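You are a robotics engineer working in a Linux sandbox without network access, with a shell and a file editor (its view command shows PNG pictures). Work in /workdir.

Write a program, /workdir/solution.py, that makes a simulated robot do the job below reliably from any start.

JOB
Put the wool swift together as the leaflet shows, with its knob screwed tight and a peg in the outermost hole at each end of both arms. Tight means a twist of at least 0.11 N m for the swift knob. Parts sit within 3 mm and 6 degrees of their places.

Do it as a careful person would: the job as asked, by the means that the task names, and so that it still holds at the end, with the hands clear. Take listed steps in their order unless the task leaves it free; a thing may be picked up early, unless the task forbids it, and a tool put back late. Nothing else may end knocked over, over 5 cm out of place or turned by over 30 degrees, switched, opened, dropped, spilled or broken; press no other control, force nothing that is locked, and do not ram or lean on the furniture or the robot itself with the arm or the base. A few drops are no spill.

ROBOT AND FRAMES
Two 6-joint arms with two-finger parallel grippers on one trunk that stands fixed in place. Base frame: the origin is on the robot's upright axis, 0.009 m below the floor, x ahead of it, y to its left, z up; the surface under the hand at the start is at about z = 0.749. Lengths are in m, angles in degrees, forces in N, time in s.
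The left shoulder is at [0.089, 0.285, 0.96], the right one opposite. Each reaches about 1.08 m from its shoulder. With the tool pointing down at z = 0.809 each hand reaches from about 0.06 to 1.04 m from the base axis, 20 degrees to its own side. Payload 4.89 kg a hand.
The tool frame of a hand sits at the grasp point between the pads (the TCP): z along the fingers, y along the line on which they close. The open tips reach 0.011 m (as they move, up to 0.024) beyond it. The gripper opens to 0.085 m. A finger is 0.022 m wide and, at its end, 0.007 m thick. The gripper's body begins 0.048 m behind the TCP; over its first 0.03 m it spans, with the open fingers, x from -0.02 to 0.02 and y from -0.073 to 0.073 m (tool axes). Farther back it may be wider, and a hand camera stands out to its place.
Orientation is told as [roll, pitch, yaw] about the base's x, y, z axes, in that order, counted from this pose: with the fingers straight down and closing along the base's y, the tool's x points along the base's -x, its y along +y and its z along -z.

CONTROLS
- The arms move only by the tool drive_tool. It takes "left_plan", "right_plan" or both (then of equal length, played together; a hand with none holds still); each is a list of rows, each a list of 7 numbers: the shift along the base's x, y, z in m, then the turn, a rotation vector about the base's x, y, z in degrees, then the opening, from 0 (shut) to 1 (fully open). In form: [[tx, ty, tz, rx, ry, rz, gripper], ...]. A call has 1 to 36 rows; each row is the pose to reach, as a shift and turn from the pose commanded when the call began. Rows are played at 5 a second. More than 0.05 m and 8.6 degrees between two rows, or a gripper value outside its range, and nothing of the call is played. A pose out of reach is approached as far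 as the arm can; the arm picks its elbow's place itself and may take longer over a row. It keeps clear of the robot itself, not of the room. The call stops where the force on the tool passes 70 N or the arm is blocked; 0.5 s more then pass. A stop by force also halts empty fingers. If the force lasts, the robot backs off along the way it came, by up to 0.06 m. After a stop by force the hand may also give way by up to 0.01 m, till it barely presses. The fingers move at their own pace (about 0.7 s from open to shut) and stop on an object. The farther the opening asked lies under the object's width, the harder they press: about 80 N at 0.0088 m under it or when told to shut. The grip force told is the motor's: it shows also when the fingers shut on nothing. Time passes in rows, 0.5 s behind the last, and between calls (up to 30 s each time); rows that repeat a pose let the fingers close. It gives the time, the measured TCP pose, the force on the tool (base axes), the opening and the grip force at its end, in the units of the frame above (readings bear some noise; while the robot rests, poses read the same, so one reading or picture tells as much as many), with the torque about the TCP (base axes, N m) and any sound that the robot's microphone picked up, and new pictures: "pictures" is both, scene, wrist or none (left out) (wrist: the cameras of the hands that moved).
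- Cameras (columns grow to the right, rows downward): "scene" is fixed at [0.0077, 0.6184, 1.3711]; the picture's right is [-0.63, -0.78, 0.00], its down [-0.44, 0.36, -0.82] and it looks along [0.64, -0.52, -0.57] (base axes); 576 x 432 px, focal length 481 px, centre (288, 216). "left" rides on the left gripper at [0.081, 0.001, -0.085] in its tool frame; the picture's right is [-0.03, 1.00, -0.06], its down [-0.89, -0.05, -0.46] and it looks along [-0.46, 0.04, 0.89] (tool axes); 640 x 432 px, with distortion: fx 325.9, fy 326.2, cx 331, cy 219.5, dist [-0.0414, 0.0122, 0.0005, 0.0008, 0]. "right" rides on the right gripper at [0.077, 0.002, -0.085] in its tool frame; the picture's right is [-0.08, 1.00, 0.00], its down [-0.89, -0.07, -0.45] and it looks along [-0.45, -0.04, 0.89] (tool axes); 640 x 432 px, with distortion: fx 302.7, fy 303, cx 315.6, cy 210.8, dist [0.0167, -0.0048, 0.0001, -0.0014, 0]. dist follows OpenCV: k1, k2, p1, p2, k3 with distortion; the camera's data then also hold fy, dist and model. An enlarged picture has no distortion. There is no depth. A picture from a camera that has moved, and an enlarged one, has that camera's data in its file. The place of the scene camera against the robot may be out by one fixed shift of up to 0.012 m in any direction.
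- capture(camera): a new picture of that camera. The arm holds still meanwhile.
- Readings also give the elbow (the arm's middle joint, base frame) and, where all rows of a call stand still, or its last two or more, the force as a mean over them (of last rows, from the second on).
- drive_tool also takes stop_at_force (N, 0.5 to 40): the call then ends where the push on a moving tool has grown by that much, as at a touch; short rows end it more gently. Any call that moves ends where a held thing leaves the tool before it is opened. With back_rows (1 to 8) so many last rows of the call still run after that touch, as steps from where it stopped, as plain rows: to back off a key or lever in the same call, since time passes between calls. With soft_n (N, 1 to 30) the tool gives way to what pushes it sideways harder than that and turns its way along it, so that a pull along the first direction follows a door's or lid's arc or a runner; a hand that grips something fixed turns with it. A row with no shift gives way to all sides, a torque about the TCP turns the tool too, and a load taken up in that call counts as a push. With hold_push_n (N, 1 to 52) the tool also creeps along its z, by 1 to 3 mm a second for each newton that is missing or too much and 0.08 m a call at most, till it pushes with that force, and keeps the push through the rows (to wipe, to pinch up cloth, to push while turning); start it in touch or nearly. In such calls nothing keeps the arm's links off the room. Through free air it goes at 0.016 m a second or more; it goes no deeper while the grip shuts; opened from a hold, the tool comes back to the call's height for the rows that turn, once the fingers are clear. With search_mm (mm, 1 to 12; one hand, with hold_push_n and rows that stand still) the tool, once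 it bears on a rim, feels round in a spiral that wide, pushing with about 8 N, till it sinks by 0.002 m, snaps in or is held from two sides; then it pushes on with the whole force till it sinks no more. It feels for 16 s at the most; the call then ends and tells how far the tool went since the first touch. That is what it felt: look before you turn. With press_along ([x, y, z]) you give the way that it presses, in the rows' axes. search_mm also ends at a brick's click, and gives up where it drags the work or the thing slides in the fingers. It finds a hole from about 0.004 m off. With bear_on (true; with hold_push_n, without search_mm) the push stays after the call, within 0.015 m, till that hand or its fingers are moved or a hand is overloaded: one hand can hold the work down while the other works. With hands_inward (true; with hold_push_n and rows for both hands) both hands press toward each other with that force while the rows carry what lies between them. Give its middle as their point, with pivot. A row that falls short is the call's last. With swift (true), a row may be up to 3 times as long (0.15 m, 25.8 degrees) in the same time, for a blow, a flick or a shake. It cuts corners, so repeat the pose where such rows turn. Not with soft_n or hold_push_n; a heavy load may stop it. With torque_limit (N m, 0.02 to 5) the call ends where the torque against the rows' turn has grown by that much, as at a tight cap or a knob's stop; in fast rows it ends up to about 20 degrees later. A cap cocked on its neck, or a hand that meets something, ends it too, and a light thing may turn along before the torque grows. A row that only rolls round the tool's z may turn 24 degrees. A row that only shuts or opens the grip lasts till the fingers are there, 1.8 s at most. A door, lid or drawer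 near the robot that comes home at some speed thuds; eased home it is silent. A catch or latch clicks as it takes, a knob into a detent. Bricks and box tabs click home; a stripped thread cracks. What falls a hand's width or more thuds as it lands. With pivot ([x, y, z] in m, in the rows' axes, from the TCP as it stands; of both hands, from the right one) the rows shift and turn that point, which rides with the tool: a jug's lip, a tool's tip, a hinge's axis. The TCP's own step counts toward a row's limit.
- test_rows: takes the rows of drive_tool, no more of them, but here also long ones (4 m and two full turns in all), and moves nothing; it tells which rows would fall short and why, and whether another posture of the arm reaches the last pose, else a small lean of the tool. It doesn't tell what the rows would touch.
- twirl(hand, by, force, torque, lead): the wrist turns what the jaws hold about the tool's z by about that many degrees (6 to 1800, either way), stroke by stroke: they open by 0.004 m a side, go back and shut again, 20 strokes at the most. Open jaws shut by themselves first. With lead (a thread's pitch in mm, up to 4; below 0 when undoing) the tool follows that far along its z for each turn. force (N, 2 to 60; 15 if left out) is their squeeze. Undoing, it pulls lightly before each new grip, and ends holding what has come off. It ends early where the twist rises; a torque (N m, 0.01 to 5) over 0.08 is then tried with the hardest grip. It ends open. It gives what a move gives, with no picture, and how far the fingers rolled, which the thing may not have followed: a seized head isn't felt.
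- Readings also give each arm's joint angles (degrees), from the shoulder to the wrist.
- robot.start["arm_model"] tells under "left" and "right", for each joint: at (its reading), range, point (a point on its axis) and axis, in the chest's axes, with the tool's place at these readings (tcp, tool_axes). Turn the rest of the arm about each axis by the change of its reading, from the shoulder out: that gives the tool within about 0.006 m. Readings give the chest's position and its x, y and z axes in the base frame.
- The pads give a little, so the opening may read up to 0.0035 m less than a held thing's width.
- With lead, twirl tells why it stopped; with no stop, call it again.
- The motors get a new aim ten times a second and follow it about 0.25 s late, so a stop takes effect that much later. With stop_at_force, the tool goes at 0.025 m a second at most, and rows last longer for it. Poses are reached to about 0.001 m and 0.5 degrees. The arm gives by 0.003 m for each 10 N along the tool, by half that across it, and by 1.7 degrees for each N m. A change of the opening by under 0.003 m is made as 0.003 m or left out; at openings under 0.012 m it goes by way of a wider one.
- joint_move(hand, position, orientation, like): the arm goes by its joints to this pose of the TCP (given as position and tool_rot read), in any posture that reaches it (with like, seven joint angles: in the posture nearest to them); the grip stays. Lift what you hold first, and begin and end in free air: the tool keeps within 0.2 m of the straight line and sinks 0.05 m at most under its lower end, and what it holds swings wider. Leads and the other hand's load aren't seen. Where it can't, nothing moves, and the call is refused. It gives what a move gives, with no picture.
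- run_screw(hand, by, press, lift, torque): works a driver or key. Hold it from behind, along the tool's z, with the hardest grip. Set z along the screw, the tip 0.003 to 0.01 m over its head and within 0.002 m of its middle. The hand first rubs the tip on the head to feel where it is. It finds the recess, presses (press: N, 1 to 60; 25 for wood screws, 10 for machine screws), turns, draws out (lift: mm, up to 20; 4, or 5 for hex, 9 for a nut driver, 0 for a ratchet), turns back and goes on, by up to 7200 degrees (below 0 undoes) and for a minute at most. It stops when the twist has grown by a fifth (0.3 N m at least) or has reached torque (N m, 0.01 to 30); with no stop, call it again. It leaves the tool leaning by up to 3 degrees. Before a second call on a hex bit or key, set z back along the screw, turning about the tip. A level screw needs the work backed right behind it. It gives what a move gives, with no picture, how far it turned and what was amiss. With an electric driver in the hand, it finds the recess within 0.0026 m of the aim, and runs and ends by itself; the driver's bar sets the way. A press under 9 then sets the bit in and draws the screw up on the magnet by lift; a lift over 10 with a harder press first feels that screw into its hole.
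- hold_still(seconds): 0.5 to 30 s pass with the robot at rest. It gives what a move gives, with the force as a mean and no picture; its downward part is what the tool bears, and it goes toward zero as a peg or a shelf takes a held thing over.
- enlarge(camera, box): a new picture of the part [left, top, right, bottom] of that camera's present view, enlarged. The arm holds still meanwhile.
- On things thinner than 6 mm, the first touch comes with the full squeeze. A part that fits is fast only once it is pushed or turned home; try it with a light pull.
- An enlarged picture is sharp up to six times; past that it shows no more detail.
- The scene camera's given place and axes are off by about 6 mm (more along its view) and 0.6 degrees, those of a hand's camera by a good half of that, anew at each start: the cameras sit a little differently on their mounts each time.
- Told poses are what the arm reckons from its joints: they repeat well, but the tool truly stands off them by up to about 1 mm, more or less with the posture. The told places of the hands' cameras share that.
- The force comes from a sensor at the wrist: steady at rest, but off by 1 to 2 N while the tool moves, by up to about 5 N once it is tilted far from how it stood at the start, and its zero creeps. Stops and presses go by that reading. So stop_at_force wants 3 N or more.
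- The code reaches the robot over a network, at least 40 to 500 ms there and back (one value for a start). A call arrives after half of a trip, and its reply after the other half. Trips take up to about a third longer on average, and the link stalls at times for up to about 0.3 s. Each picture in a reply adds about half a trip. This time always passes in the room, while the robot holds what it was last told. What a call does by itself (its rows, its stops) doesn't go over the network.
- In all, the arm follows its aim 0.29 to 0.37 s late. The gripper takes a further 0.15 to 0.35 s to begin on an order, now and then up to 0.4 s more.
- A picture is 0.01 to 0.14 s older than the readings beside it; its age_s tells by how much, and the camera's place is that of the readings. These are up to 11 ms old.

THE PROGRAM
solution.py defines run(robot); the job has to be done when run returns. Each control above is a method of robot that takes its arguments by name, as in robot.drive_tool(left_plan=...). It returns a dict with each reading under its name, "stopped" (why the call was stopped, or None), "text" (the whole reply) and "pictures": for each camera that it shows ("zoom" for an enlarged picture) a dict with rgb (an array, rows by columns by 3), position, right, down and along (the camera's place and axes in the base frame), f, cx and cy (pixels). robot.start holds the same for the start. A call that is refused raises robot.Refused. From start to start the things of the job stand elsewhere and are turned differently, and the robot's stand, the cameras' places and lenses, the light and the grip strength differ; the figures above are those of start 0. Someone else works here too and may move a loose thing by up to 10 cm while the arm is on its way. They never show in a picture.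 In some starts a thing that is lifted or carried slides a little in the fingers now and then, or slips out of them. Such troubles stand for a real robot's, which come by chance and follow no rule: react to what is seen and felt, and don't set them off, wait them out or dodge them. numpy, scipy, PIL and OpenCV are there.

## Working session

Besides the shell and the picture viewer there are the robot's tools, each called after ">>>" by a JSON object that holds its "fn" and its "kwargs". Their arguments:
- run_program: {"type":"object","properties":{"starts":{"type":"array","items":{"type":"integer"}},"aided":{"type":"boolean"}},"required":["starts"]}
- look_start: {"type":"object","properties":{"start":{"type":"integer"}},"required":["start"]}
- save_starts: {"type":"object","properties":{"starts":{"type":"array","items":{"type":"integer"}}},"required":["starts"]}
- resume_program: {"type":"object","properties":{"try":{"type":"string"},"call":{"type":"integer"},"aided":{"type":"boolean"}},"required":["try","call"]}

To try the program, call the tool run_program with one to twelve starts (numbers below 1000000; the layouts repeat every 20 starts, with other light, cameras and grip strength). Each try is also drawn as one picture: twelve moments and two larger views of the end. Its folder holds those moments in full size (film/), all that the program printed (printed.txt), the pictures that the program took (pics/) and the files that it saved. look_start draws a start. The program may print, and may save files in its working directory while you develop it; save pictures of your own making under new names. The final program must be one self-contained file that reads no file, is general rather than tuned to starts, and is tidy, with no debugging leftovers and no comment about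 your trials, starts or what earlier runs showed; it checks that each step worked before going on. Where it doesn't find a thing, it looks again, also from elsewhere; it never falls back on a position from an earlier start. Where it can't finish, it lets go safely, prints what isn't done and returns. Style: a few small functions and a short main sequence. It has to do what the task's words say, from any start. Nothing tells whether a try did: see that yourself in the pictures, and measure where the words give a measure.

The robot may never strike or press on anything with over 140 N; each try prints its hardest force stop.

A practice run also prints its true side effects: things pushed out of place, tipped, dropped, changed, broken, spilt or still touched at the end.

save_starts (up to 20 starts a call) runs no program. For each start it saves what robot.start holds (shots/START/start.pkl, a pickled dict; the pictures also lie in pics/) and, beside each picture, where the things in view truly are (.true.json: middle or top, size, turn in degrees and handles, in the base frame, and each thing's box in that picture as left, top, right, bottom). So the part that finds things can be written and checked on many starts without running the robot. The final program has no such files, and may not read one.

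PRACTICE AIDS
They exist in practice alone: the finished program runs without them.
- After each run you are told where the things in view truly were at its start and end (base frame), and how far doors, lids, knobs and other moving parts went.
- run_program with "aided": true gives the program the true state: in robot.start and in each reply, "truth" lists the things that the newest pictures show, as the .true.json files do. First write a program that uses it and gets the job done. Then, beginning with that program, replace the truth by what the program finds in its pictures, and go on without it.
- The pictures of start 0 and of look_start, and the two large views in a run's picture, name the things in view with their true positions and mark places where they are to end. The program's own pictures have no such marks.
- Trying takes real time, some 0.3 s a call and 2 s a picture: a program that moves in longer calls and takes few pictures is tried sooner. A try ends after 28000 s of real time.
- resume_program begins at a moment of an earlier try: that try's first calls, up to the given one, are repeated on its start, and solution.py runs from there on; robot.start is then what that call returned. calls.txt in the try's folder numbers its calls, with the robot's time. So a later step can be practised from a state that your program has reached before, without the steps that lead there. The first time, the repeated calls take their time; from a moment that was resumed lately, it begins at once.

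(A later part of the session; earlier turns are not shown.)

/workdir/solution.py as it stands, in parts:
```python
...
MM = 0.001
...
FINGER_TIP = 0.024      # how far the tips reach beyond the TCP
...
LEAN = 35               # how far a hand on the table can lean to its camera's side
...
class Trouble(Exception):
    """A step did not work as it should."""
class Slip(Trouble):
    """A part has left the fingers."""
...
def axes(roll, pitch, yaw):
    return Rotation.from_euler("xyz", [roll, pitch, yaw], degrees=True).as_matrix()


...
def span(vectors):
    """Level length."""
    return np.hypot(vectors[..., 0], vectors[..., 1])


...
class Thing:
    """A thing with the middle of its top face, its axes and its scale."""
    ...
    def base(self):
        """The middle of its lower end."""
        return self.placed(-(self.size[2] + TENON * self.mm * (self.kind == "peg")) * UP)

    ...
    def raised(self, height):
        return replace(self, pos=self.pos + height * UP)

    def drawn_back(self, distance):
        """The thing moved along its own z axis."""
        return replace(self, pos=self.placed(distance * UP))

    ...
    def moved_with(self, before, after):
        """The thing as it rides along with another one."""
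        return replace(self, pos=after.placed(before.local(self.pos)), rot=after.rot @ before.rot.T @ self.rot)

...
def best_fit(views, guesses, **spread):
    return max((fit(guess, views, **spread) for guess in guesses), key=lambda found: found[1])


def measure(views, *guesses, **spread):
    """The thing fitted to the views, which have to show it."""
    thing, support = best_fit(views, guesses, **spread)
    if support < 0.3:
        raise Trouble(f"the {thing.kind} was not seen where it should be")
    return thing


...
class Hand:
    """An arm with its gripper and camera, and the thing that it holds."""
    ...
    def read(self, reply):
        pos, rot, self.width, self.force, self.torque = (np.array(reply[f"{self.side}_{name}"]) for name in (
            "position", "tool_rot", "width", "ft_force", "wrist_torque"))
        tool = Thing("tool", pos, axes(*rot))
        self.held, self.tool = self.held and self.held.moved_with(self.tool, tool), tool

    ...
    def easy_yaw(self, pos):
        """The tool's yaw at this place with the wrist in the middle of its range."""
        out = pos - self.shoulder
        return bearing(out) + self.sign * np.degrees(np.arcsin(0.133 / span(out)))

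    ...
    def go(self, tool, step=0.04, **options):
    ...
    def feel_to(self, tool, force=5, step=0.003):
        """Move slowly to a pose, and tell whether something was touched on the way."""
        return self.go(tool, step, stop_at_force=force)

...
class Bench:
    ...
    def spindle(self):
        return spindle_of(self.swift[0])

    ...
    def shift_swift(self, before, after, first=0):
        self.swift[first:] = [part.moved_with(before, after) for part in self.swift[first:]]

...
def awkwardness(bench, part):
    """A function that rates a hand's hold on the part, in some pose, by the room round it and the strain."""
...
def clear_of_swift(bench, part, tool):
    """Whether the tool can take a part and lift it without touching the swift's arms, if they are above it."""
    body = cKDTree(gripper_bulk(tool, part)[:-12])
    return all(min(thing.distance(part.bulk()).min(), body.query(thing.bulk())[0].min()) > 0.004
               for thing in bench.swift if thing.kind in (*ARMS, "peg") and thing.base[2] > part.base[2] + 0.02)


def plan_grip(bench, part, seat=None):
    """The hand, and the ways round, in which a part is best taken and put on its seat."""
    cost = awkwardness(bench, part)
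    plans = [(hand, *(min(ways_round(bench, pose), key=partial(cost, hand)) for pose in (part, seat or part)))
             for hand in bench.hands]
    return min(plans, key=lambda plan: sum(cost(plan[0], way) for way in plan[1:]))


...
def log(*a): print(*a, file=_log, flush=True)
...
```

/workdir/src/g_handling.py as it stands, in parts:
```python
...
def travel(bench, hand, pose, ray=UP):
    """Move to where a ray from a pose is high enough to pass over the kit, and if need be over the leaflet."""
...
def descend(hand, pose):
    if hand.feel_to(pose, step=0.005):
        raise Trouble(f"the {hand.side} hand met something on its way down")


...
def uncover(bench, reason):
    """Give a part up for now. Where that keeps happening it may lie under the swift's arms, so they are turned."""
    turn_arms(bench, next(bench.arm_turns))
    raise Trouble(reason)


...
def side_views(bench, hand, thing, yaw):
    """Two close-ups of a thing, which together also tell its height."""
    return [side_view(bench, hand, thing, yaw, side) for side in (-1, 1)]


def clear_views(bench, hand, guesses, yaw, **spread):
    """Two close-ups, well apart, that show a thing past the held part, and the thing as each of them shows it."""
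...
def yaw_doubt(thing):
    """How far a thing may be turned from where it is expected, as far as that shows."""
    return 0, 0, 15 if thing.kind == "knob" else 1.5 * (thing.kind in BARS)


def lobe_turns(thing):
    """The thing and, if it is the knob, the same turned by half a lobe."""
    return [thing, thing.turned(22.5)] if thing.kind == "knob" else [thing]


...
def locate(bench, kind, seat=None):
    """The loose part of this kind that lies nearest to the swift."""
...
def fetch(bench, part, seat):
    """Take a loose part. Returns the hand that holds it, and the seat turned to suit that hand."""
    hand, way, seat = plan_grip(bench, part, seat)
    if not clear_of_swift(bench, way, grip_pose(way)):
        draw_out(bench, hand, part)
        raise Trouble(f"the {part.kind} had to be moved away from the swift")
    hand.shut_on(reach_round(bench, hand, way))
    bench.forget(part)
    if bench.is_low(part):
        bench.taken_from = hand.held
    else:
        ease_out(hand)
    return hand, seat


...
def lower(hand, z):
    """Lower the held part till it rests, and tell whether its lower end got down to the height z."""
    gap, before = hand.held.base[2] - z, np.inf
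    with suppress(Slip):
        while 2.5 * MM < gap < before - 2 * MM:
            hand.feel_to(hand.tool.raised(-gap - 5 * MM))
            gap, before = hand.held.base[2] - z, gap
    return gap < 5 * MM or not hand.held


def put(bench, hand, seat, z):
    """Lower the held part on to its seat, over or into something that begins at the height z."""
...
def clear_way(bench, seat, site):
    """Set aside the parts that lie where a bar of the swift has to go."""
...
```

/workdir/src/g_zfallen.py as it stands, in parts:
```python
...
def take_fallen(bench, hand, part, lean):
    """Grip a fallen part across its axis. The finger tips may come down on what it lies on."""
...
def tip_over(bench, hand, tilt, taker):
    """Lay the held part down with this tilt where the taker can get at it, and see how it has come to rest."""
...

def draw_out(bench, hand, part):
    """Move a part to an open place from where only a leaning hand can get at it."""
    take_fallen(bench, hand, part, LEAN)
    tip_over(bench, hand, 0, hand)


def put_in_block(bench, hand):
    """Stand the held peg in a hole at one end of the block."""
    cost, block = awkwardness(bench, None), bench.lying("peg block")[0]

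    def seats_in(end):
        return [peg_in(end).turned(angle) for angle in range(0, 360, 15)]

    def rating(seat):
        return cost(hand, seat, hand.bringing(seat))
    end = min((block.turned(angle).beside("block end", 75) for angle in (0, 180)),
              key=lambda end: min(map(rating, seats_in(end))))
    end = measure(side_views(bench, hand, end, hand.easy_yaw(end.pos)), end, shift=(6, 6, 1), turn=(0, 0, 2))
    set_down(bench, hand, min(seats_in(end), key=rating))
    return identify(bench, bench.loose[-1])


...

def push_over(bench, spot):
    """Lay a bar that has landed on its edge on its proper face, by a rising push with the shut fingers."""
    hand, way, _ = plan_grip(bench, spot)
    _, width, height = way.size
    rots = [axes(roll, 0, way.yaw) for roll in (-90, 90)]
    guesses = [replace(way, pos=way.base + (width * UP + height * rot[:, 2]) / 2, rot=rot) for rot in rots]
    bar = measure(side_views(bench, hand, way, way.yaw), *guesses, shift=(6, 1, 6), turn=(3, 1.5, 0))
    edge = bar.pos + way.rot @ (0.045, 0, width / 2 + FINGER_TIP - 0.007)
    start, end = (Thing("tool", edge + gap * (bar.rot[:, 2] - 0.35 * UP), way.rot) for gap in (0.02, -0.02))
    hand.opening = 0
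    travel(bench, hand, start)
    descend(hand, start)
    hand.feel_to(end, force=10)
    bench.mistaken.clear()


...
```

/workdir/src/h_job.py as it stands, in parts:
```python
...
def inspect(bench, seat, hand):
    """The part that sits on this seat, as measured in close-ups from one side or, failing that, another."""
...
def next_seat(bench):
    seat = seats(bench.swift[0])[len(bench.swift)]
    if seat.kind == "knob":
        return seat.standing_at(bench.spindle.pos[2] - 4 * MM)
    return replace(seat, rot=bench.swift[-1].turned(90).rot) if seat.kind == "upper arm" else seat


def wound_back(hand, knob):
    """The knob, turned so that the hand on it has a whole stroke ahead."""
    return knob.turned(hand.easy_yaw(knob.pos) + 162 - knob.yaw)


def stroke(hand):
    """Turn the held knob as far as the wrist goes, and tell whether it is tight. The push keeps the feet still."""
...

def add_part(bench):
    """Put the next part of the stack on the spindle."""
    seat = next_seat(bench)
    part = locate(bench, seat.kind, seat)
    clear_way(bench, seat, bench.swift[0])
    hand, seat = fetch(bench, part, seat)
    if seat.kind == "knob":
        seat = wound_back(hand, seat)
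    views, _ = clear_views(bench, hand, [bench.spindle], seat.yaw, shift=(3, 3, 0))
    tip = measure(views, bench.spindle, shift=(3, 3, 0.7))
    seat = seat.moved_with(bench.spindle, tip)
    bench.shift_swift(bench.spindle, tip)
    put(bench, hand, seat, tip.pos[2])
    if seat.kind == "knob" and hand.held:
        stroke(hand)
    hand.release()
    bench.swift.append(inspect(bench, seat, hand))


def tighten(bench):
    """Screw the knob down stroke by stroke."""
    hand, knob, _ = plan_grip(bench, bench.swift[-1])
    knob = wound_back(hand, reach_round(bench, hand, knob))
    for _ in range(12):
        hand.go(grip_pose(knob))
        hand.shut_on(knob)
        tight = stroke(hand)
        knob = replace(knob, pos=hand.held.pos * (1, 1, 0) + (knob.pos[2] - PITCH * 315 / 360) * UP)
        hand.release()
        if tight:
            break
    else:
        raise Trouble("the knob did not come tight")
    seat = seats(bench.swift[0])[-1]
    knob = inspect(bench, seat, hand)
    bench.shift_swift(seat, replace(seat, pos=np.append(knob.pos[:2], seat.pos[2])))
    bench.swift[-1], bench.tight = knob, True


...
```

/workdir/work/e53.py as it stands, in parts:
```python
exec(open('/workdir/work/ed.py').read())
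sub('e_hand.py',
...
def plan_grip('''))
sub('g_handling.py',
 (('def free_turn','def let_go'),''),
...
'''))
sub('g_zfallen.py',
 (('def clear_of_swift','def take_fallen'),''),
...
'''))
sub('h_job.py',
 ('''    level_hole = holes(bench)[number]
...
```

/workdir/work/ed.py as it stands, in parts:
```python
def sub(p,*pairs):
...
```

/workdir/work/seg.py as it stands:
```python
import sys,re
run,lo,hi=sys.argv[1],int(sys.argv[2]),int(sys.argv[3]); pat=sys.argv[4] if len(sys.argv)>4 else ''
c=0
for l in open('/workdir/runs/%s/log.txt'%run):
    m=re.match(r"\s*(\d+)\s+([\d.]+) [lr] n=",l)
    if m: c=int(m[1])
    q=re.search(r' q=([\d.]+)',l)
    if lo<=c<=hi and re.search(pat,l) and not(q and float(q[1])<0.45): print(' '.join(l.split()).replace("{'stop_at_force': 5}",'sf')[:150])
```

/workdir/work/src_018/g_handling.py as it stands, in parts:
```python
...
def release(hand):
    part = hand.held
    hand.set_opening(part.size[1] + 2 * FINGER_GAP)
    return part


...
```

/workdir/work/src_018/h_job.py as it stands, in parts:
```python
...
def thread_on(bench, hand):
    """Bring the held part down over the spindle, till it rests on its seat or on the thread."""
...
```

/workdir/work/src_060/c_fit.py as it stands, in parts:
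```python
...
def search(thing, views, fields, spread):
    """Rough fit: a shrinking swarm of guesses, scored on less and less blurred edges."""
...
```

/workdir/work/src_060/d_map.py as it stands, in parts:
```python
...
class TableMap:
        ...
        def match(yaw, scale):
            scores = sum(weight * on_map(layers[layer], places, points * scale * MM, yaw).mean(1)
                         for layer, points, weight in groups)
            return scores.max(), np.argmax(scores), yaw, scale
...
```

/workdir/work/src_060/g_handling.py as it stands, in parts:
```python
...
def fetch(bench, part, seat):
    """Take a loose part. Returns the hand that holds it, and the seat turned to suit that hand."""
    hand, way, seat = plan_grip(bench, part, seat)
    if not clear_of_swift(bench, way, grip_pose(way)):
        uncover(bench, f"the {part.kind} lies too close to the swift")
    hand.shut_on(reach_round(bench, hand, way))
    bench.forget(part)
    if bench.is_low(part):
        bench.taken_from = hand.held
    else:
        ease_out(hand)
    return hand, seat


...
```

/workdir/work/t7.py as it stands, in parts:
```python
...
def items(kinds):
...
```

```bash
cd /workdir && python - <<'E'
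exec(open('work/ed.py').read())
sub('g_handling.py',
('''        draw_out(bench, hand, part)
        raise Trouble(f"the {part.kind} had to be moved away from the swift")
''','''        if part.kind in ("washer", "knob"):
            take_fallen(bench, hand, part, LEAN)
            tip_over(bench, hand, 0, hand)
        uncover(bench, f"the {part.kind} lay too close to the swift")
'''))
sub('g_zfallen.py',(('def draw_out','def put_in_block'),''))
E
cat > work/drop3.py <<'E'
# practice only: open the fingers at a random moment while a washer is carried, to exercise the recovery
_left, _due = {3: 2, 6: 3}, []
_fetch0 = fetch
def fetch(bench, part, seat):
    r = _fetch0(bench, part, seat); _due.clear()
    if part.kind == "washer" and _left.get(len(bench.swift)):
        _left[len(bench.swift)] -= 1
        _due[:] = [r[0].reply["time_s"] + np.random.default_rng(int(r[0].reply["time_s"] * 10)).uniform(4, 19), bench]
    return r
_drive0 = Hand.drive
def _dropping(self, rows, **kw):
    out = _drive0(self, rows, **kw)
    if self.held and _due and self.reply["time_s"] > _due[0]:
        bench = _due[1]; _due.clear(); at = self.held.pos - bench.spindle.pos; self.release()
        r = self.robot.drive_tool(**{self.side + "_plan": [[0, 0, 0.03, 0, 0, 0, 0.57]] * 8}, pictures="both"); self.read(r)
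        w = [(round(1000 * float(span(t["centre"] - bench.spindle.pos))), round(1000 * (t["foot_top_z"][0] - bench.level)), t["tilt"]) for t in r.get("truth") or [] if t["name"] == "swift washer"]
        print("(drop %d at call %d from r%d h%d -> r,z,tilt %s)" % (len(bench.swift), self.robot.calls, 1000 * span(at), 1000 * at[2], w)); log("DROP")
        raise Slip("slip")
    return out
Hand.drive = _dropping
E
cat > work/build3.sh <<'E'
cd /workdir; sh build.sh; sed -i 's/0.06) \* 2:/0.06) * 3:/; s/print(f"Trouble: {trouble}.")/print(str(trouble).replace("the ","")[:34],end="; ")/' solution.py; cat work/drop3.py >> solution.py
E
sh work/build3.sh
```

```text
1654 solution.py
```

>>> {"fn": "run_program", "kwargs": {"starts": [175,176,177,178,179,180,181,182,183,184,185,186], "aided": true}}

```text
start 175: the program ran to its end; ended at 1990 s after 1003 calls; force stops 0; side effects: none; picture: runs/068_start175/film.png
truly, at the start (base frame, m): 
truly, at the end (base frame, m): swift spindle foot middle [0.652, -0.048, 0.795], turned 37.0 degrees; swift cross foot middle [0.652, -0.048, 0.757], turned -53.0 degrees; swift spacer middle [0.651, -0.048, 0.785], turned 63.0 degrees; swift arm middle [0.521, -0.711, 0.755], turned -160.0 degrees; swift arm middle [0.489, -0.029, 0.755], turned -104.0 degrees; swift washer middle [0.651, -0.048, 0.805], turned 10.0 degrees; swift washer middle [0.649, 0.024, 0.749], turned -6.0 degrees; swift peg middle [0.571, -0.485, 0.812], turned -123.0 degrees; swift peg middle [0.54, -0.527, 0.812], turned 129.0 degrees; swift peg middle [0.509, -0.569, 0.812], turned -172.0 degrees; swift peg middle [0.479, -0.61, 0.812], turned -58.0 degrees; swift knob middle [0.686, -0.337, 0.758], turned -68.0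 degrees; swift peg block middle [0.525, -0.548, 0.759], turned -126.0 degrees; washer rest middle [0.82, 0.07, 0.758], turned -91.0 degrees
207 sound thud
(drop 3 at call 208 from r67 h61 -> r,z,tilt [(226, 17, 0), (72, 1, 180)])
slip; (drop 3 at call 258 from r0 h17 -> r,z,tilt [(0, 57, 0), (71, 1, 180)])
slip; left hand met something on its way; left hand met something on its way; left hand met something on its way; no washer was seen; left hand met something on its way; left hand met something on its way; left hand met something on its way; left hand met something on its way; left hand met something on its way; fingers did not close on washer; left hand met something on its way; left hand met something on its way; left hand met something on its way; left hand met something on its way; left hand met something on its way; no washer was seen; Not done:
- fit the washer
- fit the lower arm
- fit the upper arm
- fit the washer
- fit the knob
- tighten the knob
- set all four pegs
calls 1003 real 2188 s cpu 274

start 176: the program ran to its end; ended at 2871 s after 1355 calls; force stops 0; side effects: none; picture: runs/068_start176/film.png
truly, at the start (base frame, m): 
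truly, at the end (base frame, m): swift spindle foot middle [0.642, -0.071, 0.794], turned 58.0 degrees; swift cross foot middle [0.641, -0.071, 0.758], turned -32.0 degrees; swift spacer middle [0.642, -0.071, 0.785], turned 143.0 degrees; swift arm middle [0.616, 0.231, 0.756], turned 90.0 degrees; swift arm middle [0.489, 0.056, 0.756], turned -103.0 degrees; swift washer middle [0.642, -0.071, 0.81], turned -35.0 degrees; swift washer middle [0.642, -0.072, 0.805], turned -129.0 degrees; swift peg middle [0.736, -0.392, 0.811], turned 24.0 degrees; swift peg middle [0.73, -0.442, 0.811], turned 165.0 degrees; swift peg middle [0.724, -0.492, 0.811], turned 148.0 degrees; swift peg middle [0.718, -0.542, 0.811], turned 51.0 degrees; swift knob middle [0.471, -0.224, 0.759], turned 91.0 degrees; swift peg block middle [0.727, -0.467, 0.76], turned -97.0 degrees; washer rest middle [0.76, 0.15, 0.759], turned -123.0 degrees; wool swift leaflet middle [0.986, -0.249, 0.872], turned -98.0 degrees
(drop 3 at call 234 from r0 h17 -> r,z,tilt [])
slip; 282 sound thud
(drop 3 at call 283 from r67 h60 -> r,z,tilt [])
slip; washer does not sit in its place; no washer was seen; no washer was seen; no washer was seen; no washer was seen; no washer was seen; no washer was seen; no washer was seen; no washer was seen; no washer was seen; no washer was seen; no washer was seen; no washer was seen; no washer was seen; no washer was seen; no washer was seen; Not done:
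- fit the washer
- fit the lower arm
- fit the upper arm
- fit the washer
- fit the knob
- tighten the knob
- set all four pegs
calls 1355 real 3550 s cpu 651

start 177: the program ran to its end; ended at 2511 s after 1266 calls; force stops 0; side effects: none; picture: runs/068_start177/film.png
truly, at the start (base frame, m): 
truly, at the end (base frame, m): swift spindle foot middle [0.656, -0.192, 0.788], turned 130.0 degrees; swift cross foot middle [0.656, -0.192, 0.75], turned 40.0 degrees; swift spacer middle [0.657, -0.192, 0.779], turned -40.0 degrees; swift arm middle [0.656, -0.192, 0.81], turned 174.0 degrees; swift arm middle [0.656, -0.192, 0.81], turned 85.0 degrees; swift washer middle [0.656, -0.192, 0.821], turned 61.0 degrees; swift peg middle [0.781, 0.004, 0.806], turned 168.0 degrees; swift peg middle [0.8, -0.045, 0.806], turned -37.0 degrees; swift peg middle [0.818, -0.095, 0.806], turned -118.0 degrees; swift peg middle [0.837, -0.144, 0.806], turned 69.0 degrees; swift knob middle [0.56, 0.0, 0.751], turned -163.0 degrees
(drop 3 at call 205 from r0 h-34 -> r,z,tilt [])
(drop 6 at call 319 from r0 h16 -> r,z,tilt [(1, 77, 0)])
slip; no washer was seen; no washer was seen; no washer was seen; no washer was seen; no washer was seen; no washer was seen; no washer was seen; no washer was seen; no washer was seen; no washer was seen; no washer was seen; no washer was seen; no washer was seen; no washer was seen; no washer was seen; no washer was seen; no washer was seen; Not done:
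- fit the washer
- fit the knob
- tighten the knob
- set all four pegs
calls 1266 real 3480 s cpu 567

start 178: the program ran to its end; ended at 3928 s after 1787 calls; force stops 0; side effects: none; picture: runs/068_start178/film.png
truly, at the start (base frame, m): 
truly, at the end (base frame, m): swift spindle foot middle [0.613, -0.063, 0.796], turned -32.0 degrees; swift cross foot middle [0.613, -0.064, 0.758], turned -122.0 degrees; swift spacer middle [0.614, -0.063, 0.787], turned -25.0 degrees; swift arm middle [0.587, 0.262, 0.756], turned -93.0 degrees; swift arm middle [0.516, 0.3, 0.756], turned -90.0 degrees; swift washer middle [0.614, -0.063, 0.807], turned -123.0 degrees; swift washer middle [0.613, -0.063, 0.813], turned 135.0 degrees; swift peg middle [0.784, -0.211, 0.814], turned -31.0 degrees; swift peg middle [0.79, -0.264, 0.814], turned 133.0 degrees; swift peg middle [0.796, -0.317, 0.814], turned 115.0 degrees; swift peg middle [0.802, -0.371, 0.814], turned -63.0 degrees; swift knob middle [0.638, -0.199, 0.759], turned -93.0 degrees; swift peg block middle [0.793, -0.291, 0.759], turned -83.0 degrees; washer rest middle [0.831, 0.402, 0.758], turned -111.0 degrees
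cross foot is no longer where it w; spindle foot slipped out of finger; spindle foot slipped out of finger; 382 sound thud
(drop 3 at call 383 from r66 h61 -> r,z,tilt [(548, 17, 0), (66, 21, 0)])
slip; (drop 3 at call 439 from r1 h17 -> r,z,tilt [(1, 58, 0), (66, 21, 0)])
slip; washer did not go down to its plac; washer did not go down to its plac; washer did not go down to its plac; washer did not go down to its plac; washer slipped out of fingers; washer did not go down to its plac; washer slipped out of fingers; no washer was seen; no washer was seen; no washer was seen; no washer was seen; no washer was seen; no washer was seen; Not done:
- fit the washer
- fit the lower arm
- fit the upper arm
- fit the washer
- fit the knob
- tighten the knob
- set all four pegs
calls 1787 real 3924 s cpu 454

start 179: the program ran to its end; ended at 2734 s after 1237 calls; force stops 0; side effects: sw washer1 was dropped, not set down; picture: runs/068_start179/film.png
truly, at the start (base frame, m): 
truly, at the end (base frame, m): swift spindle foot middle [0.585, -0.192, 0.785], turned 40.0 degrees; swift cross foot middle [0.585, -0.192, 0.751], turned 130.0 degrees; swift spacer middle [0.585, -0.192, 0.777], turned 82.0 degrees; swift arm middle [0.609, 0.098, 0.749], turned -94.0 degrees; swift arm middle [0.54, 0.14, 0.749], turned -96.0 degrees; swift washer middle [0.585, -0.192, 0.8], turned 9.0 degrees; swift washer middle [0.584, -0.192, 0.795], turned -170.0 degrees; swift peg middle [0.716, -0.409, 0.801], turned 81.0 degrees; swift peg middle [0.741, -0.449, 0.801], turned -179.0 degrees; swift peg middle [0.766, -0.49, 0.801], turned -123.0 degrees; swift peg middle [0.791, -0.53, 0.801], turned -40.0 degrees; swift knob middle [0.708, -0.334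, 0.752], turned -151.0 degrees; washer rest middle [0.755, 0.248, 0.751], turned -65.0 degrees; swift peg block middle [0.754, -0.47, 0.752], turned -59.0 degrees
arm end was not seen where it shou; (drop 3 at call 251 from r0 h34 -> r,z,tilt [(491, 16, 0), (1, 52, 0)])
slip; 298 sound thud
(drop 3 at call 299 from r66 h58 -> r,z,tilt [(72, 19, 180), (1, 52, 0)])
slip; washer does not sit in its place; no washer was seen; no washer was seen; no washer was seen; no washer was seen; no washer was seen; no washer was seen; no washer was seen; no washer was seen; no washer was seen; no washer was seen; no washer was seen; no washer was seen; no washer was seen; no washer was seen; Not done:
- fit the washer
- fit the lower arm
- fit the upper arm
- fit the washer
- fit the knob
- tighten the knob
- set all four pegs
calls 1237 real 3385 s cpu 592

start 180: the program ran to its end; ended at 1590 s after 837 calls; force stops 0; side effects: sw washer1 was dropped, not set down; picture: runs/068_start180/film.png
truly, at the start (base frame, m): swift spindle foot middle [0.688, 0.1, 0.794], turned -26.0 degrees; swift cross foot middle [0.519, -0.234, 0.759], turned -66.0 degrees; swift spacer middle [0.565, 0.293, 0.765], turned -63.0 degrees; swift arm middle [0.518, 0.228, 0.757], turned -87.0 degrees; swift arm middle [0.431, 0.226, 0.757], turned -77.0 degrees; swift washer middle [0.67, 0.458, 0.767], turned 47.0 degrees; swift washer middle [0.713, 0.418, 0.767], turned -151.0 degrees; swift peg middle [0.72, -0.071, 0.81], turned 72.0 degrees; swift peg middle [0.742, -0.115, 0.81], turned 171.0 degrees; swift peg middle [0.764, -0.159, 0.81], turned 30.0 degrees; swift peg middle [0.785, -0.202, 0.81], turned -33.0 degrees; swift knob middle [0.448, -0.024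, 0.76], turned -113.0 degrees; washer rest middle [0.691, 0.438, 0.759], turned -43.0 degrees; swift peg block middle [0.753, -0.137, 0.76], turned -64.0 degrees
truly, at the end (base frame, m): swift spindle foot middle [0.583, -0.21, 0.794], turned -66.0 degrees; swift cross foot middle [0.584, -0.21, 0.759], turned 24.0 degrees; swift spacer middle [0.584, -0.21, 0.785], turned -114.0 degrees; swift arm middle [0.518, 0.228, 0.757], turned -87.0 degrees; swift arm middle [0.431, 0.226, 0.757], turned -77.0 degrees; swift washer middle [0.67, 0.458, 0.767], turned 47.0 degrees; swift washer middle [0.566, -0.261, 0.751], turned -136.0 degrees; swift peg middle [0.72, -0.071, 0.81], turned 72.0 degrees; swift peg middle [0.742, -0.115, 0.81], turned 171.0 degrees; swift peg middle [0.764, -0.159, 0.81], turned 30.0 degrees; swift peg middle [0.785, -0.202, 0.81], turned -33.0 degrees; swift knob middle [0.448, -0.024, 0.76], turned -113.0 degrees; washer rest middle [0.691, 0.438, 0.759], turned -43.0 degrees; swift peg block middle [0.753, -0.137, 0.76], turned -64.0 degrees
174 sound thud
(drop 3 at call 175 from r65 h59 -> r,z,tilt [(56, 0, 0)])
slip; right hand met something on its wa; right hand met something on its wa; right hand met something on its wa; right hand met something on its wa; right hand met something on its wa; right hand met something on its wa; right hand met something on its wa; right hand met something on its wa; right hand met something on its wa; right hand met something on its wa; right hand met something on its wa; right hand met something on its wa; right hand met something on its wa; right hand met something on its wa; right hand met something on its wa; right hand met something on its wa; right hand met something on its wa; Not done:
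- fit the washer
- fit the lower arm
- fit the upper arm
- fit the washer
- fit the knob
- tighten the knob
- set all four pegs
calls 837 real 1384 s cpu 112

start 181: the program ran to its end; ended at 3294 s after 1383 calls; force stops 0; side effects: sw washer0 was dropped, not set down; picture: runs/068_start181/film.png
truly, at the start (base frame, m): 
truly, at the end (base frame, m): 
cross foot slipped out of fingers; cross foot slipped out of fingers; 347 sound thud
(drop 3 at call 348 from r66 h62 -> r,z,tilt [])
slip; 400 sound thud
(drop 3 at call 401 from r0 h62 -> r,z,tilt [])
slip; washer did not go down to its plac; washer slipped out of fingers; washer does not sit in its place; no washer was seen; no washer was seen; fingers did not close on washer; no washer was seen; no washer was seen; no washer was seen; no washer was seen; no washer was seen; no washer was seen; no washer was seen; no washer was seen; Not done:
- fit the washer
- fit the lower arm
- fit the upper arm
- fit the washer
- fit the knob
- tighten the knob
- set all four pegs
calls 1383 real 3622 s cpu 549

start 182: the program ran to its end; ended at 2483 s after 1202 calls; force stops 0; side effects: none; picture: runs/068_start182/film.png
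truly, at the start (base frame, m): 
truly, at the end (base frame, m): swift spindle foot middle [0.682, -0.145, 0.797], turned 124.0 degrees; swift cross foot middle [0.681, -0.145, 0.758], turned 34.0 degrees; swift spacer middle [0.682, -0.144, 0.787], turned 80.0 degrees; swift arm middle [0.693, 0.269, 0.756], turned -93.0 degrees; swift arm middle [0.624, 0.245, 0.756], turned -97.0 degrees; swift washer middle [0.682, -0.144, 0.814], turned 48.0 degrees; swift washer middle [0.682, -0.144, 0.808], turned -105.0 degrees; swift peg middle [0.864, -0.289, 0.815], turned -136.0 degrees; swift peg middle [0.837, -0.335, 0.815], turned -59.0 degrees; swift peg middle [0.809, -0.381, 0.815], turned -147.0 degrees; swift peg middle [0.781, -0.428, 0.815], turned -26.0 degrees; swift knob middle [0.929, 0.162, 0.759], turned -5.0 degrees; swift peg block middle [0.823, -0.358, 0.76], turned -121.0 degrees
cross foot is no longer where it w; cross foot slipped out of fingers; (drop 3 at call 286 from r0 h35 -> r,z,tilt [(537, 17, 0), (2, 59, 0)])
slip; (drop 3 at call 342 from r0 h35 -> r,z,tilt [(1, 64, 0), (1, 59, 0)])
slip; no washer was seen; no washer was seen; no washer was seen; no washer was seen; no washer was seen; no washer was seen; no washer was seen; no washer was seen; no washer was seen; no washer was seen; no washer was seen; no washer was seen; no washer was seen; no washer was seen; Not done:
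- fit the washer
- fit the lower arm
- fit the upper arm
- fit the washer
- fit the knob
- tighten the knob
- set all four pegs
calls 1202 real 3214 s cpu 601

start 183: the program ran to its end; ended at 2878 s after 1332 calls; force stops 0; side effects: sw washer0 was dropped, not set down; picture: runs/068_start183/film.png
truly, at the start (base frame, m): 
truly, at the end (base frame, m): 
(drop 3 at call 190 from r0 h16 -> r,z,tilt [])
slip; (drop 3 at call 243 from r0 h60 -> r,z,tilt [])
slip; no washer was seen; no washer was seen; no washer was seen; no washer was seen; no washer was seen; no washer was seen; no washer was seen; no washer was seen; no washer was seen; no washer was seen; no washer was seen; no washer was seen; no washer was seen; no washer was seen; no washer was seen; no washer was seen; Not done:
- fit the washer
- fit the lower arm
- fit the upper arm
- fit the washer
- fit the knob
- tighten the knob
- set all four pegs
calls 1332 real 3518 s cpu 659

start 184: the program ran to its end; ended at 3036 s after 1310 calls; force stops 0; side effects: sw washer0 was dropped, not set down; picture: runs/068_start184/film.png
truly, at the start (base frame, m): 
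truly, at the end (base frame, m): swift spindle foot middle [0.554, 0.008, 0.782], turned -39.0 degrees; swift cross foot middle [0.554, 0.008, 0.745], turned 51.0 degrees; swift spacer middle [0.554, 0.008, 0.772], turned -65.0 degrees; swift arm middle [0.531, 0.359, 0.743], turned -90.0 degrees; swift arm middle [0.68, 0.336, 0.743], turned 103.0 degrees; swift washer middle [0.554, 0.008, 0.797], turned -21.0 degrees; swift washer middle [0.553, 0.008, 0.792], turned 141.0 degrees; swift peg middle [0.717, -0.152, 0.798], turned 159.0 degrees; swift peg middle [0.686, -0.193, 0.798], turned 5.0 degrees; swift peg middle [0.654, -0.233, 0.798], turned 99.0 degrees; swift peg middle [0.623, -0.274, 0.798], turned -140.0 degrees; swift knob middle [0.824, -0.232, 0.746], turned 30.0 degrees; swift peg block middle [0.67, -0.213, 0.746], turned -128.0 degrees; washer rest middle [0.797, 0.354, 0.745], turned -77.0 degrees
(drop 3 at call 242 from r0 h35 -> r,z,tilt [(444, 17, 0), (2, 56, 0)])
slip; (drop 3 at call 298 from r0 h34 -> r,z,tilt [(0, 61, 0), (1, 56, 0)])
slip; no washer was seen; no washer was seen; no washer was seen; no washer was seen; no washer was seen; no washer was seen; no washer was seen; no washer was seen; no washer was seen; no washer was seen; no washer was seen; no washer was seen; no washer was seen; no washer was seen; no washer was seen; no washer was seen; Not done:
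- fit the washer
- fit the lower arm
- fit the upper arm
- fit the washer
- fit the knob
- tighten the knob
- set all four pegs
calls 1310 real 3687 s cpu 678

start 185: the program ran to its end; ended at 2713 s after 1256 calls; force stops 0; side effects: none; picture: runs/068_start185/film.png
truly, at the start (base frame, m): 
truly, at the end (base frame, m): swift spindle foot middle [0.602, -0.12, 0.777], turned -175.0 degrees; swift cross foot middle [0.602, -0.12, 0.744], turned 95.0 degrees; swift spacer middle [0.602, -0.12, 0.769], turned 127.0 degrees; swift arm middle [0.643, 0.128, 0.742], turned -88.0 degrees; swift arm middle [0.533, 0.157, 0.742], turned -94.0 degrees; swift washer middle [0.602, -0.12, 0.792], turned 46.0 degrees; swift washer middle [0.601, -0.12, 0.787], turned -171.0 degrees; swift peg middle [0.826, -0.305, 0.793], turned -21.0 degrees; swift peg middle [0.82, -0.351, 0.793], turned 20.0 degrees; swift peg middle [0.814, -0.397, 0.793], turned 112.0 degrees; swift peg middle [0.809, -0.443, 0.793], turned 175.0 degrees; swift knob middle [0.636, -0.337, 0.745], turned 83.0 degrees; washer rest middle [0.853, 0.154, 0.744], turned -97.0 degrees; swift peg block middle [0.817, -0.374, 0.745], turned -97.0 degrees
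(drop 3 at call 183 from r1 h16 -> r,z,tilt [(394, 15, 0), (1, 51, 0)])
slip; (drop 3 at call 240 from r0 h16 -> r,z,tilt [(1, 55, 0), (1, 51, 0)])
slip; no washer was seen; no washer was seen; no washer was seen; no washer was seen; no washer was seen; no washer was seen; no washer was seen; no washer was seen; no washer was seen; no washer was seen; no washer was seen; no washer was seen; no washer was seen; no washer was seen; no washer was seen; no washer was seen; Not done:
- fit the washer
- fit the lower arm
- fit the upper arm
- fit the washer
- fit the knob
- tighten the knob
- set all four pegs
calls 1256 real 3426 s cpu 642

start 186: the program ran to its end; ended at 2482 s after 1306 calls; force stops 0; side effects: none; picture: runs/068_start186/film.png
truly, at the start (base frame, m): 
truly, at the end (base frame, m): swift spindle foot middle [0.634, -0.024, 0.79], turned -130.0 degrees; swift cross foot middle [0.634, -0.024, 0.753], turned 140.0 degrees; swift spacer middle [0.634, -0.024, 0.781], turned 70.0 degrees; swift arm middle [0.615, 0.377, 0.751], turned -93.0 degrees; swift arm middle [0.517, 0.333, 0.751], turned -86.0 degrees; swift washer middle [0.634, -0.023, 0.806], turned 77.0 degrees; swift peg middle [0.871, -0.068, 0.807], turned -106.0 degrees; swift peg middle [0.878, -0.118, 0.807], turned 161.0 degrees; swift peg middle [0.885, -0.168, 0.807], turned 87.0 degrees; swift peg middle [0.891, -0.219, 0.807], turned 66.0 degrees; swift knob middle [0.753, -0.176, 0.754], turned 172.0 degrees
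(drop 3 at call 232 from r0 h60 -> r,z,tilt [(124, 0, 180)])
slip; (drop 3 at call 280 from r0 h34 -> r,z,tilt [])
slip; washer does not sit in its place; no washer was seen; no washer was seen; no washer was seen; no washer was seen; no washer was seen; no washer was seen; no washer was seen; no washer was seen; no washer was seen; no washer was seen; no washer was seen; no washer was seen; no washer was seen; no washer was seen; no washer was seen; Not done:
- fit the washer
- fit the lower arm
- fit the upper arm
- fit the washer
- fit the knob
- tighten the knob
- set all four pegs
calls 1306 real 3402 s cpu 636
```

```bash
cd /workdir && diff -r work/src_060 src | grep -c '^[<>]'; cat > work/slips.py <<'E'
import glob,re,sys,numpy as np
for run in sorted(sum([glob.glob('/workdir/runs/%s_*'%a) for a in sys.argv[1:]],[])):
    try: L=open(run+'/log.txt').read().split('\n')
    except: continue
    hub=None; kind=None; step=None; seen=0
    for l in L:
        m=re.search(r"FIT \d+ spindle(?: foot)? n.*?\[(.*?)\]",l)
        if m and 'q=0.' in l and float(l.split('q=')[1][:4])>0.6: hub=np.array(m[1].split(),float)
        if l.startswith('== fetch'): kind=l[9:22]
        if l.startswith('=='): step=l.split()[1]
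        m=re.match(r"\s*(\d+)\s+([\d.]+) ([lr]) n=(\d+) \[(.*?)\] \[(.*?)\] w(\S+)",l)
        if m: p=np.array(m[5].split(),float); call=m[1]
        if 'left the tool' in l or ('slipped' in l and seen!=call and 'DROP' not in prev):
            if seen!=call: print(run[-12:],call,kind,step,'from hub %.0f'%(1000*np.hypot(*(p-hub)[:2])) if hub is not None else '')
            seen=call
        if 'DROP' in l: seen=call
        prev=l
E
python work/slips.py 033 036 040 041 048 049 050 056 057 060 068
```

```text
36
33_start5067 92 spacer spacer put 
33_start5099 245 upper arm upp fetch from hub 375
/036_start46 196 spacer spacer fetch from hub 251
/036_start46 510 peg peg call  fetch from hub 244
36_start5001 115 spindle foot  put from hub 46
36_start5001 280 washer washer fetch from hub 437
36_start5001 533 peg peg call  fetch from hub 222
36_start5002 205 lower arm low fetch from hub 366
36_start5002 280 upper arm upp fetch from hub 438
36_start5002 320 upper arm upp fetch from hub 438
36_start5002 523 peg peg call  fetch from hub 230
36_start5003 382 peg peg call  fetch from hub 237
36_start5005 439 peg peg call  fetch from hub 296
36_start5009 437 peg peg call  fetch from hub 290
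36_start5011 391 peg peg call  fetch from hub 218
36_start5012 442 peg peg call  fetch from hub 343
36_start5024 497 peg peg call  fetch from hub 257
36_start5036 410 peg peg call  fetch from hub 261
36_start5058 330 washer washer fetch from hub 368
36_start5074 379 peg peg call  fetch from hub 203
40_start5001 316 washer washer fetch from hub 529
40_start5001 476 peg peg call  fetch from hub 223
40_start5002 415 peg peg call  fetch from hub 236
40_start5012 171 washer washer fetch from hub 82
40_start5012 331 washer washer fetch from hub 482
40_start5012 515 peg peg call  fetch from hub 341
40_start5013 88 cross foot cr put from hub 131
40_start5013 466 peg peg call  fetch from hub 196
40_start5014 386 peg peg call  fetch from hub 202
40_start5015 137 cross foot cr fetch from hub 532
40_start5015 473 peg peg call  fetch from hub 443
40_start5015 624 peg peg call  fetch from hub 264
40_start5016 408 peg peg call  fetch from hub 264
40_start5019 135 cross foot cr fetch from hub 121
40_start5019 463 peg peg call  fetch from hub 245
40_start5020 393 peg peg call  fetch from hub 183
40_start5024 428 peg peg call  fetch from hub 257
40_start5036 502 peg peg call  fetch from hub 325
40_start5058 130 spindle foot  put from hub 46
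40_start5058 531 peg peg call  fetch from hub 230
40_start5058 690 peg peg call  put_in_block from hub 476
041_start102 220 lower arm low fetch from hub 358
041_start107 283 upper arm upp fetch from hub 311
041_start107 713 peg peg call  tip_over from hub 450
041_start108 176 spindle foot  put from hub 41
041_start108 406 washer washer fetch from hub 267
041_start110 185 washer washer fetch from hub 307
048_start101 103 cross foot cr put from hub 620
048_start101 976 peg peg call  tip_over from hub 302
048_start117 127 spindle foot  put from hub 45
048_start120 220 upper arm upp fetch from hub 503
049_start107 241 lower arm low fetch from hub 423
049_start112 113 cross foot cr fetch from hub 217
049_start112 515 peg peg call  fetch from hub 75
049_start122 1164 peg peg call  put_in_block from hub 509
049_start122 1361 peg peg call  put_in_block from hub 451
049_start122 1461 peg peg call  put from hub 409
049_start122 1547 peg peg call  put_in_block from hub 638
049_start122 1621 peg peg call  tip_over from hub 505
050_start101 97 cross foot cr put from hub 317
050_start101 178 spindle foot  put from hub 46
050_start125 264 washer washer fetch from hub 395
050_start125 304 washer washer fetch from hub 395
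050_start132 291 washer washer fetch from hub 486
056_start137 130 cross foot cr fetch from hub 425
056_start137 326 cross foot cr fetch from hub 506
057_start149 218 washer washer fetch from hub 155
057_start157 302 washer washer fetch from hub 439
057_start162 235 upper arm upp fetch from hub 437
060_start167 451 peg peg call  fetch from hub 171
060_start169 113 lower arm low put from hub 185
068_start175 187 spacer spacer put from hub 1
068_start178 187 spindle foot  put from hub 46
068_start178 241 spindle foot  put from hub 46
068_start178 1159 washer washer put from hub 0
068_start178 1397 washer washer put from hub 1
068_start181 99 cross foot cr put from hub 317
068_start181 226 cross foot cr fetch from hub 200
068_start181 613 washer washer tip_over from hub 828
068_start182 160 cross foot cr fetch from hub 306
068_start182 260 spacer spacer put from hub 1
```

```bash
cd /workdir && python work/seg.py 068_start180 205 222 | grep -v TRUTH | cut -c1-150; python work/seg.py 068_start175 292 304 | grep -v TRUTH | cut -c1-150
```

```text
205 409.6 r n=9 [ 0.4197 -0.6003 1.0801] [0.0, -0.1, 0.0] w58.5 F [0.1 0.7 0.4] Tz -0.02
MAP lower arm [0.516 0.231 0.7647] yaw 93
MAP upper arm [0.4297 0.2295 0.7647] yaw 104
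MAP peg block [ 0.7529 -0.1378 0.7715] yaw 117
MAP washer [0.671 0.458 0.754] yaw 1
MAP washer [ 0.563 -0.264 0.754] yaw 1
MAP knob [ 0.4471 -0.024 0.7705] yaw 4
== add_part call 205
== locate washer washer call 205
206 416.9 r n=11 [ 0.5026 -0.2946 0.9075] [-0.2, 0.2, -73.9] w58.5 F [-0.7 -0.1 0.9] Tz 0.0
208 419.3 r n=5 [ 0.6305 -0.258 0.9079] [0.0, 0.0, -73.9] w58.5 F [-0.9 0.5 0.9] Tz -0.01
FIT 54 washer n=2 q=0.61 [ 0.566 -0.2609 0.7534] d [ 3. 3.1 -0.5] r [0. 0. 0.] yaw 0.0 s 0.972
== fetch washer washer call 209
210 425.1 r n=20 [ 0.5773 -0.2611 0.9079] [0.2, -0.1, 75.6] w47.6 F [0.3 0.5 0.9] Tz -0.01
211 427.1 r n=5 [ 0.5661 -0.2616 0.908 ] [0.1, -0.2, 105.3] w47.6 F [-0.1 0.4 0.7] Tz 0.0
212 433.1 r n=25 [ 0.5663 -0.2607 0.7897] [0.1, -0.1, 105.3] w47.6 F [-0.5 0.2 1. ] Tz 0.0 sf
FIT 55 washer n=1 q=0.90 [ 0.5653 -0.2606 0.7534] d [0.5 0.7 0. ] r [0. 0. 0.] yaw 105.0 s 0.972
214 434.9 r n=5 [ 0.5669 -0.2605 0.7897] [-0.2, -0.1, 105.2] w47.6 F [-0.4 0.4 2.3] Tz -0.01 sf stopped in row 3 (right hand): the force on the tool c
!! TROUBLE in fetch the right hand met something on its way down
!! TROUBLE in add_part the right hand met something on its way down
== let_go call 214
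215 436.6 l n=4 [0.42 0.5999 1.0796] [-0.2, 0.3, 0.0] w47.6 F [ 0.3 -0.5 -0.5] Tz 0.02
216 438.4 r n=4 [ 0.5669 -0.2605 0.7898] [-0.2, -0.1, 104.8] w47.6 F [-0.2 0.3 0.7] Tz 0.0
== survey -0.04 call 216
217 441.6 r n=11 [ 0.566 -0.2604 1.0297] [-0.2, -0.1, 104.8] w47.6 F [-0.5 0.8 0.5] Tz -0.02
218 445.5 r n=15 [ 0.4204 -0.6001 1.0798] [0.4, 0.2, 0.1] w47.6 F [-0.1 1.1 0.3] Tz -0.02
219 447.9 l n=7 [0.4599 0.4098 1.1397] [-0.1, 5.8, 0.0] w47.6 F [ 0.6 -0.4 -0.9] Tz 0.03
221 451.0 l n=9 [0.4598 0.1103 1.1408] [0.1, 6.5, 0.0] w47.6 F [ 0.9 0.1 -0.7] Tz 0.02
292 555.6 l n=5 [ 0.6722 -0.1089 0.9129] [0.1, -0.1, -161.3] w48.7 F [-0.4 0.1 -0.8] Tz -0.01
294 559.3 l n=6 [ 0.6729 -0.1091 1.0297] [0.2, -0.1, -161.2] w48.7 F [-0.5 -0.3 -0.9] Tz 0.0
295 564.2 l n=20 [0.4424 0.5354 1.0752] [0.0, -0.1, -14.3] w48.7 F [-0.4 -0.8 -1. ] Tz 0.0
296 565.7 l n=3 [0.4198 0.5995 1.0795] [-0.1, 0.0, 0.3] w48.7 F [-0.7 -0.6 -0.8] Tz 0.0
297 570.1 r n=18 [ 0.7061 -0.0133 0.9123] [0.2, 0.0, 48.0] w49.7 F [-0.5 -0.3 0. ] Tz 0.0
299 572.1 r n=5 [0.6029 0.0782 0.912 ] [-0.2, -0.2, 48.4] w49.7 F [-0.3 -0.5 -0.1] Tz -0.01
FIT 75 washer n=2 q=0.76 [0.6492 0.0228 0.7512] d [ 2.2 -1.2 -0.4] r [0. 0. 0.] yaw 0.0 s 1.030
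== fetch washer washer call 300
301 574.8 r n=6 [0.6035 0.0781 1.0298] [-0.2, -0.2, 48.4] w49.7 F [-0.2 -0.1 -0.3] Tz 0.0
302 579.4 r n=19 [ 0.4198 -0.6003 1.08 ] [0.1, 0.3, 0.2] w49.7 F [-0.2 -0.1 0.2] Tz 0.0
303 584.0 l n=18 [0.6484 0.0226 0.9117] [0.0, 0.0, -120.2] w48.7 F [-0.4 0.2 -1.2] Tz 0.01
304 590.1 l n=26 [0.6496 0.0232 0.7888] [-0.1, 0.0, -120.1] w49.2 F [-0.7 -0.3 -0.1] Tz 0.03 sf stopped in row 26 (left hand): the force on the tool c
!! TROUBLE in fetch the left hand met something on its way down
!! TROUBLE in add_part the left hand met something on its way down
== let_go call 304
```

```bash
cd /workdir && cp work/src_060/g_zfallen.py src/g_zfallen.py && python - <<'E'
exec(open('work/ed.py').read())
sub('g_handling.py',
('''        if part.kind in ("washer", "knob"):
            take_fallen(bench, hand, part, LEAN)
            tip_over(bench, hand, 0, hand)
        uncover(bench, f"the {part.kind} lay too close to the swift")
''','''        uncover(bench, f"the {part.kind} lies too close to the swift")
'''),
('''    hand, way, seat = plan_grip(bench, part, seat)
    if not clear''','''    if part.kind == "washer" and span(part.pos - bench.spindle.pos) < 0.12 and drag_out(bench, part):
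        raise Trouble("the washer had to be drawn away from the hub")
    hand, way, seat = plan_grip(bench, part, seat)
    if not clear'''),
('''    with suppress(Slip):
        while 2.5 * MM < gap < before - 2 * MM:
            hand.feel_to(hand.tool.raised(-gap - 5 * MM))
            gap, before = hand.held.base[2] - z, gap
    return gap < 5 * MM or not hand.held
''','''    while 2.5 * MM < gap < before - 2 * MM:
        hand.feel_to(hand.tool.raised(-gap - 5 * MM))
        gap, before = hand.held.base[2] - z, gap
    return gap < 5 * MM
'''))
sub('g_zfallen.py',
('''def push_over(bench, spot):''','''def drag_out(bench, washer):
    """Slide a washer away from the hub under the shut finger tips, and tell whether they could get at it."""
    tips, cost = replace(washer, scale=0), awkwardness(bench, washer)
    out = (washer.pos - bench.spindle.pos) * (1, 1, 0)
    goal = replace(tips, pos=tips.pos + out * (0.15 / span(out) - 1))
    tools = [Thing("tool", tips.pos, axes(0, -lean, yaw)).drawn_back(FINGER_TIP)
             for lean in (0, LEAN) for yaw in range(0, 360, 15)]
    plans = [(hand, tool) for tool in tools if clear_of_swift(bench, tips, tool) for hand in bench.hands]
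    if plans:
        hand, tool = min(plans, key=lambda plan: sum(cost(plan[0], place, plan[1].moved_with(tips, place))
                                                     for place in (tips, goal)))
        hand.opening = 0
        travel(bench, hand, tool)
        descend(hand, tool.raised(0.014))
        hand.feel_to(tool.raised(-0.005))
        hand.go(hand.tool.moved_with(tips, goal), 0.005, hold_push_n=5, press_along=[0, 0, -1])
    return bool(plans)


def push_over(bench, spot):'''))
sub('h_job.py',
(('def add_part','def tighten'),'''def thread_on(bench, hand, seat):
    """Lower the held part over the spindle to its seat. Returns that seat as measured anew."""
    views, _ = clear_views(bench, hand, [bench.spindle], seat.yaw, shift=(3, 3, 0))
    tip = measure(views, bench.spindle, shift=(3, 3, 0.7))
    seat = seat.moved_with(bench.spindle, tip)
    bench.shift_swift(bench.spindle, tip)
    put(bench, hand, seat, tip.pos[2])
    if seat.kind == "knob":
        stroke(hand)
    return seat


def add_part(bench):
    """Add the next part to the stack. One that slips on the way may yet have fallen into its place."""
    seat = next_seat(bench)
    part = locate(bench, seat.kind, seat)
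    clear_way(bench, seat, bench.swift[0])
    hand, seat = fetch(bench, part, seat)
    try:
        seat = thread_on(bench, hand, wound_back(hand, seat) if seat.kind == "knob" else seat)
    except Slip as slip:
        print(f"Trouble: {slip}.")
    hand.release()
    bench.swift.append(inspect(bench, seat, hand))


'''))
E
cat > work/insp.py <<'E'
import glob,re,sys,numpy as np
A={}
for run in sorted(sum([glob.glob('/workdir/runs/%s_*'%a) for a in sys.argv[1:]],[])):
    cur=None; prev=''
    for l in open(run+'/log.txt'):
        if l.startswith('=='):
            cur=[] if l.startswith('== inspect') or l.startswith('== empty') else None
            if cur is not None: A.setdefault(l.split()[1]+' '+re.split(' left| right',l)[0].split(None,2)[2],[]).append(cur)
        m=re.search(r'FIT.* q=(\S+)',l)
        if m and cur is not None: cur.append(float(m[1]))
for k,v in sorted(A.items()):
    q=np.sort([max(c) for c in v if c]); print(k,len(q),'low',q[:5],'median',np.median(q),'high',q[-4:])
E
python work/insp.py 050 056 057 060
cat >> work/drop3.py <<'E'
_add0, _tested = add_part, set()
def add_part(bench):
    if len(bench.swift) not in _tested:
        _tested.add(len(bench.swift)); hand, seat, _ = plan_grip(bench, next_seat(bench)); log("== empty", seat.kind + str(len(bench.swift)), hand.side)
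        for yaw in (seat.yaw, hand.easy_yaw(seat.pos) + 60):
            best_fit(side_views(bench, hand, seat, yaw), lobe_turns(seat), shift=(3, 3, 2), turn=yaw_doubt(seat))
    _add0(bench)
E
python - <<'E'
s=open('/workdir/work/drop3.py').read()
s=s.replace('{3: 2, 6: 3}','{3: 1, 6: 2}').replace('uniform(4, 19)','uniform(4, 12)')
open('/workdir/work/drop3.py','w').write(s)
E
sed -i 's/s\/0.06) \\\* 2:\/0.06) \* 3:\/; //' work/build3.sh; sh work/build3.sh; grep -n "0.06) \*" solution.py; python work/names.py
```

```text
inspect cross foot 47 low [0.6  0.6  0.63 0.64 0.64] median 0.7 high [0.73 0.73 0.74 0.74]
inspect knob 90 low [0.48 0.54 0.62 0.62 0.63] median 0.705 high [0.79 0.8  0.8  0.8 ]
inspect lower arm 47 low [0.6  0.6  0.66 0.67 0.69] median 0.76 high [0.81 0.81 0.82 0.82]
inspect peg 229 low [0.73 0.73 0.74 0.74 0.77] median 0.92 high [1. 1. 1. 1.]
inspect spacer 47 low [0.62 0.68 0.68 0.69 0.7 ] median 0.76 high [0.83 0.83 0.85 0.86]
inspect spindle foot 48 low [0.66 0.7  0.7  0.75 0.77] median 0.83 high [0.87 0.87 0.88 0.91]
inspect upper arm 46 low [0.62 0.64 0.66 0.68 0.68] median 0.72 high [0.78 0.78 0.78 0.82]
inspect washer 92 low [0.56 0.63 0.63 0.68 0.73] median 0.88 high [0.92 0.93 0.93 0.94]
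1677 solution.py
1595:    for aside in (0, 0.04, -0.04, 0.02, -0.02, 0.06) * 2:
undefined set()
unused set() {'_eye', '_'}
long [1621, 1622, 1630, 1665, 1669, 1675, 1677, 1692, 1693, 1694, 1701]
```

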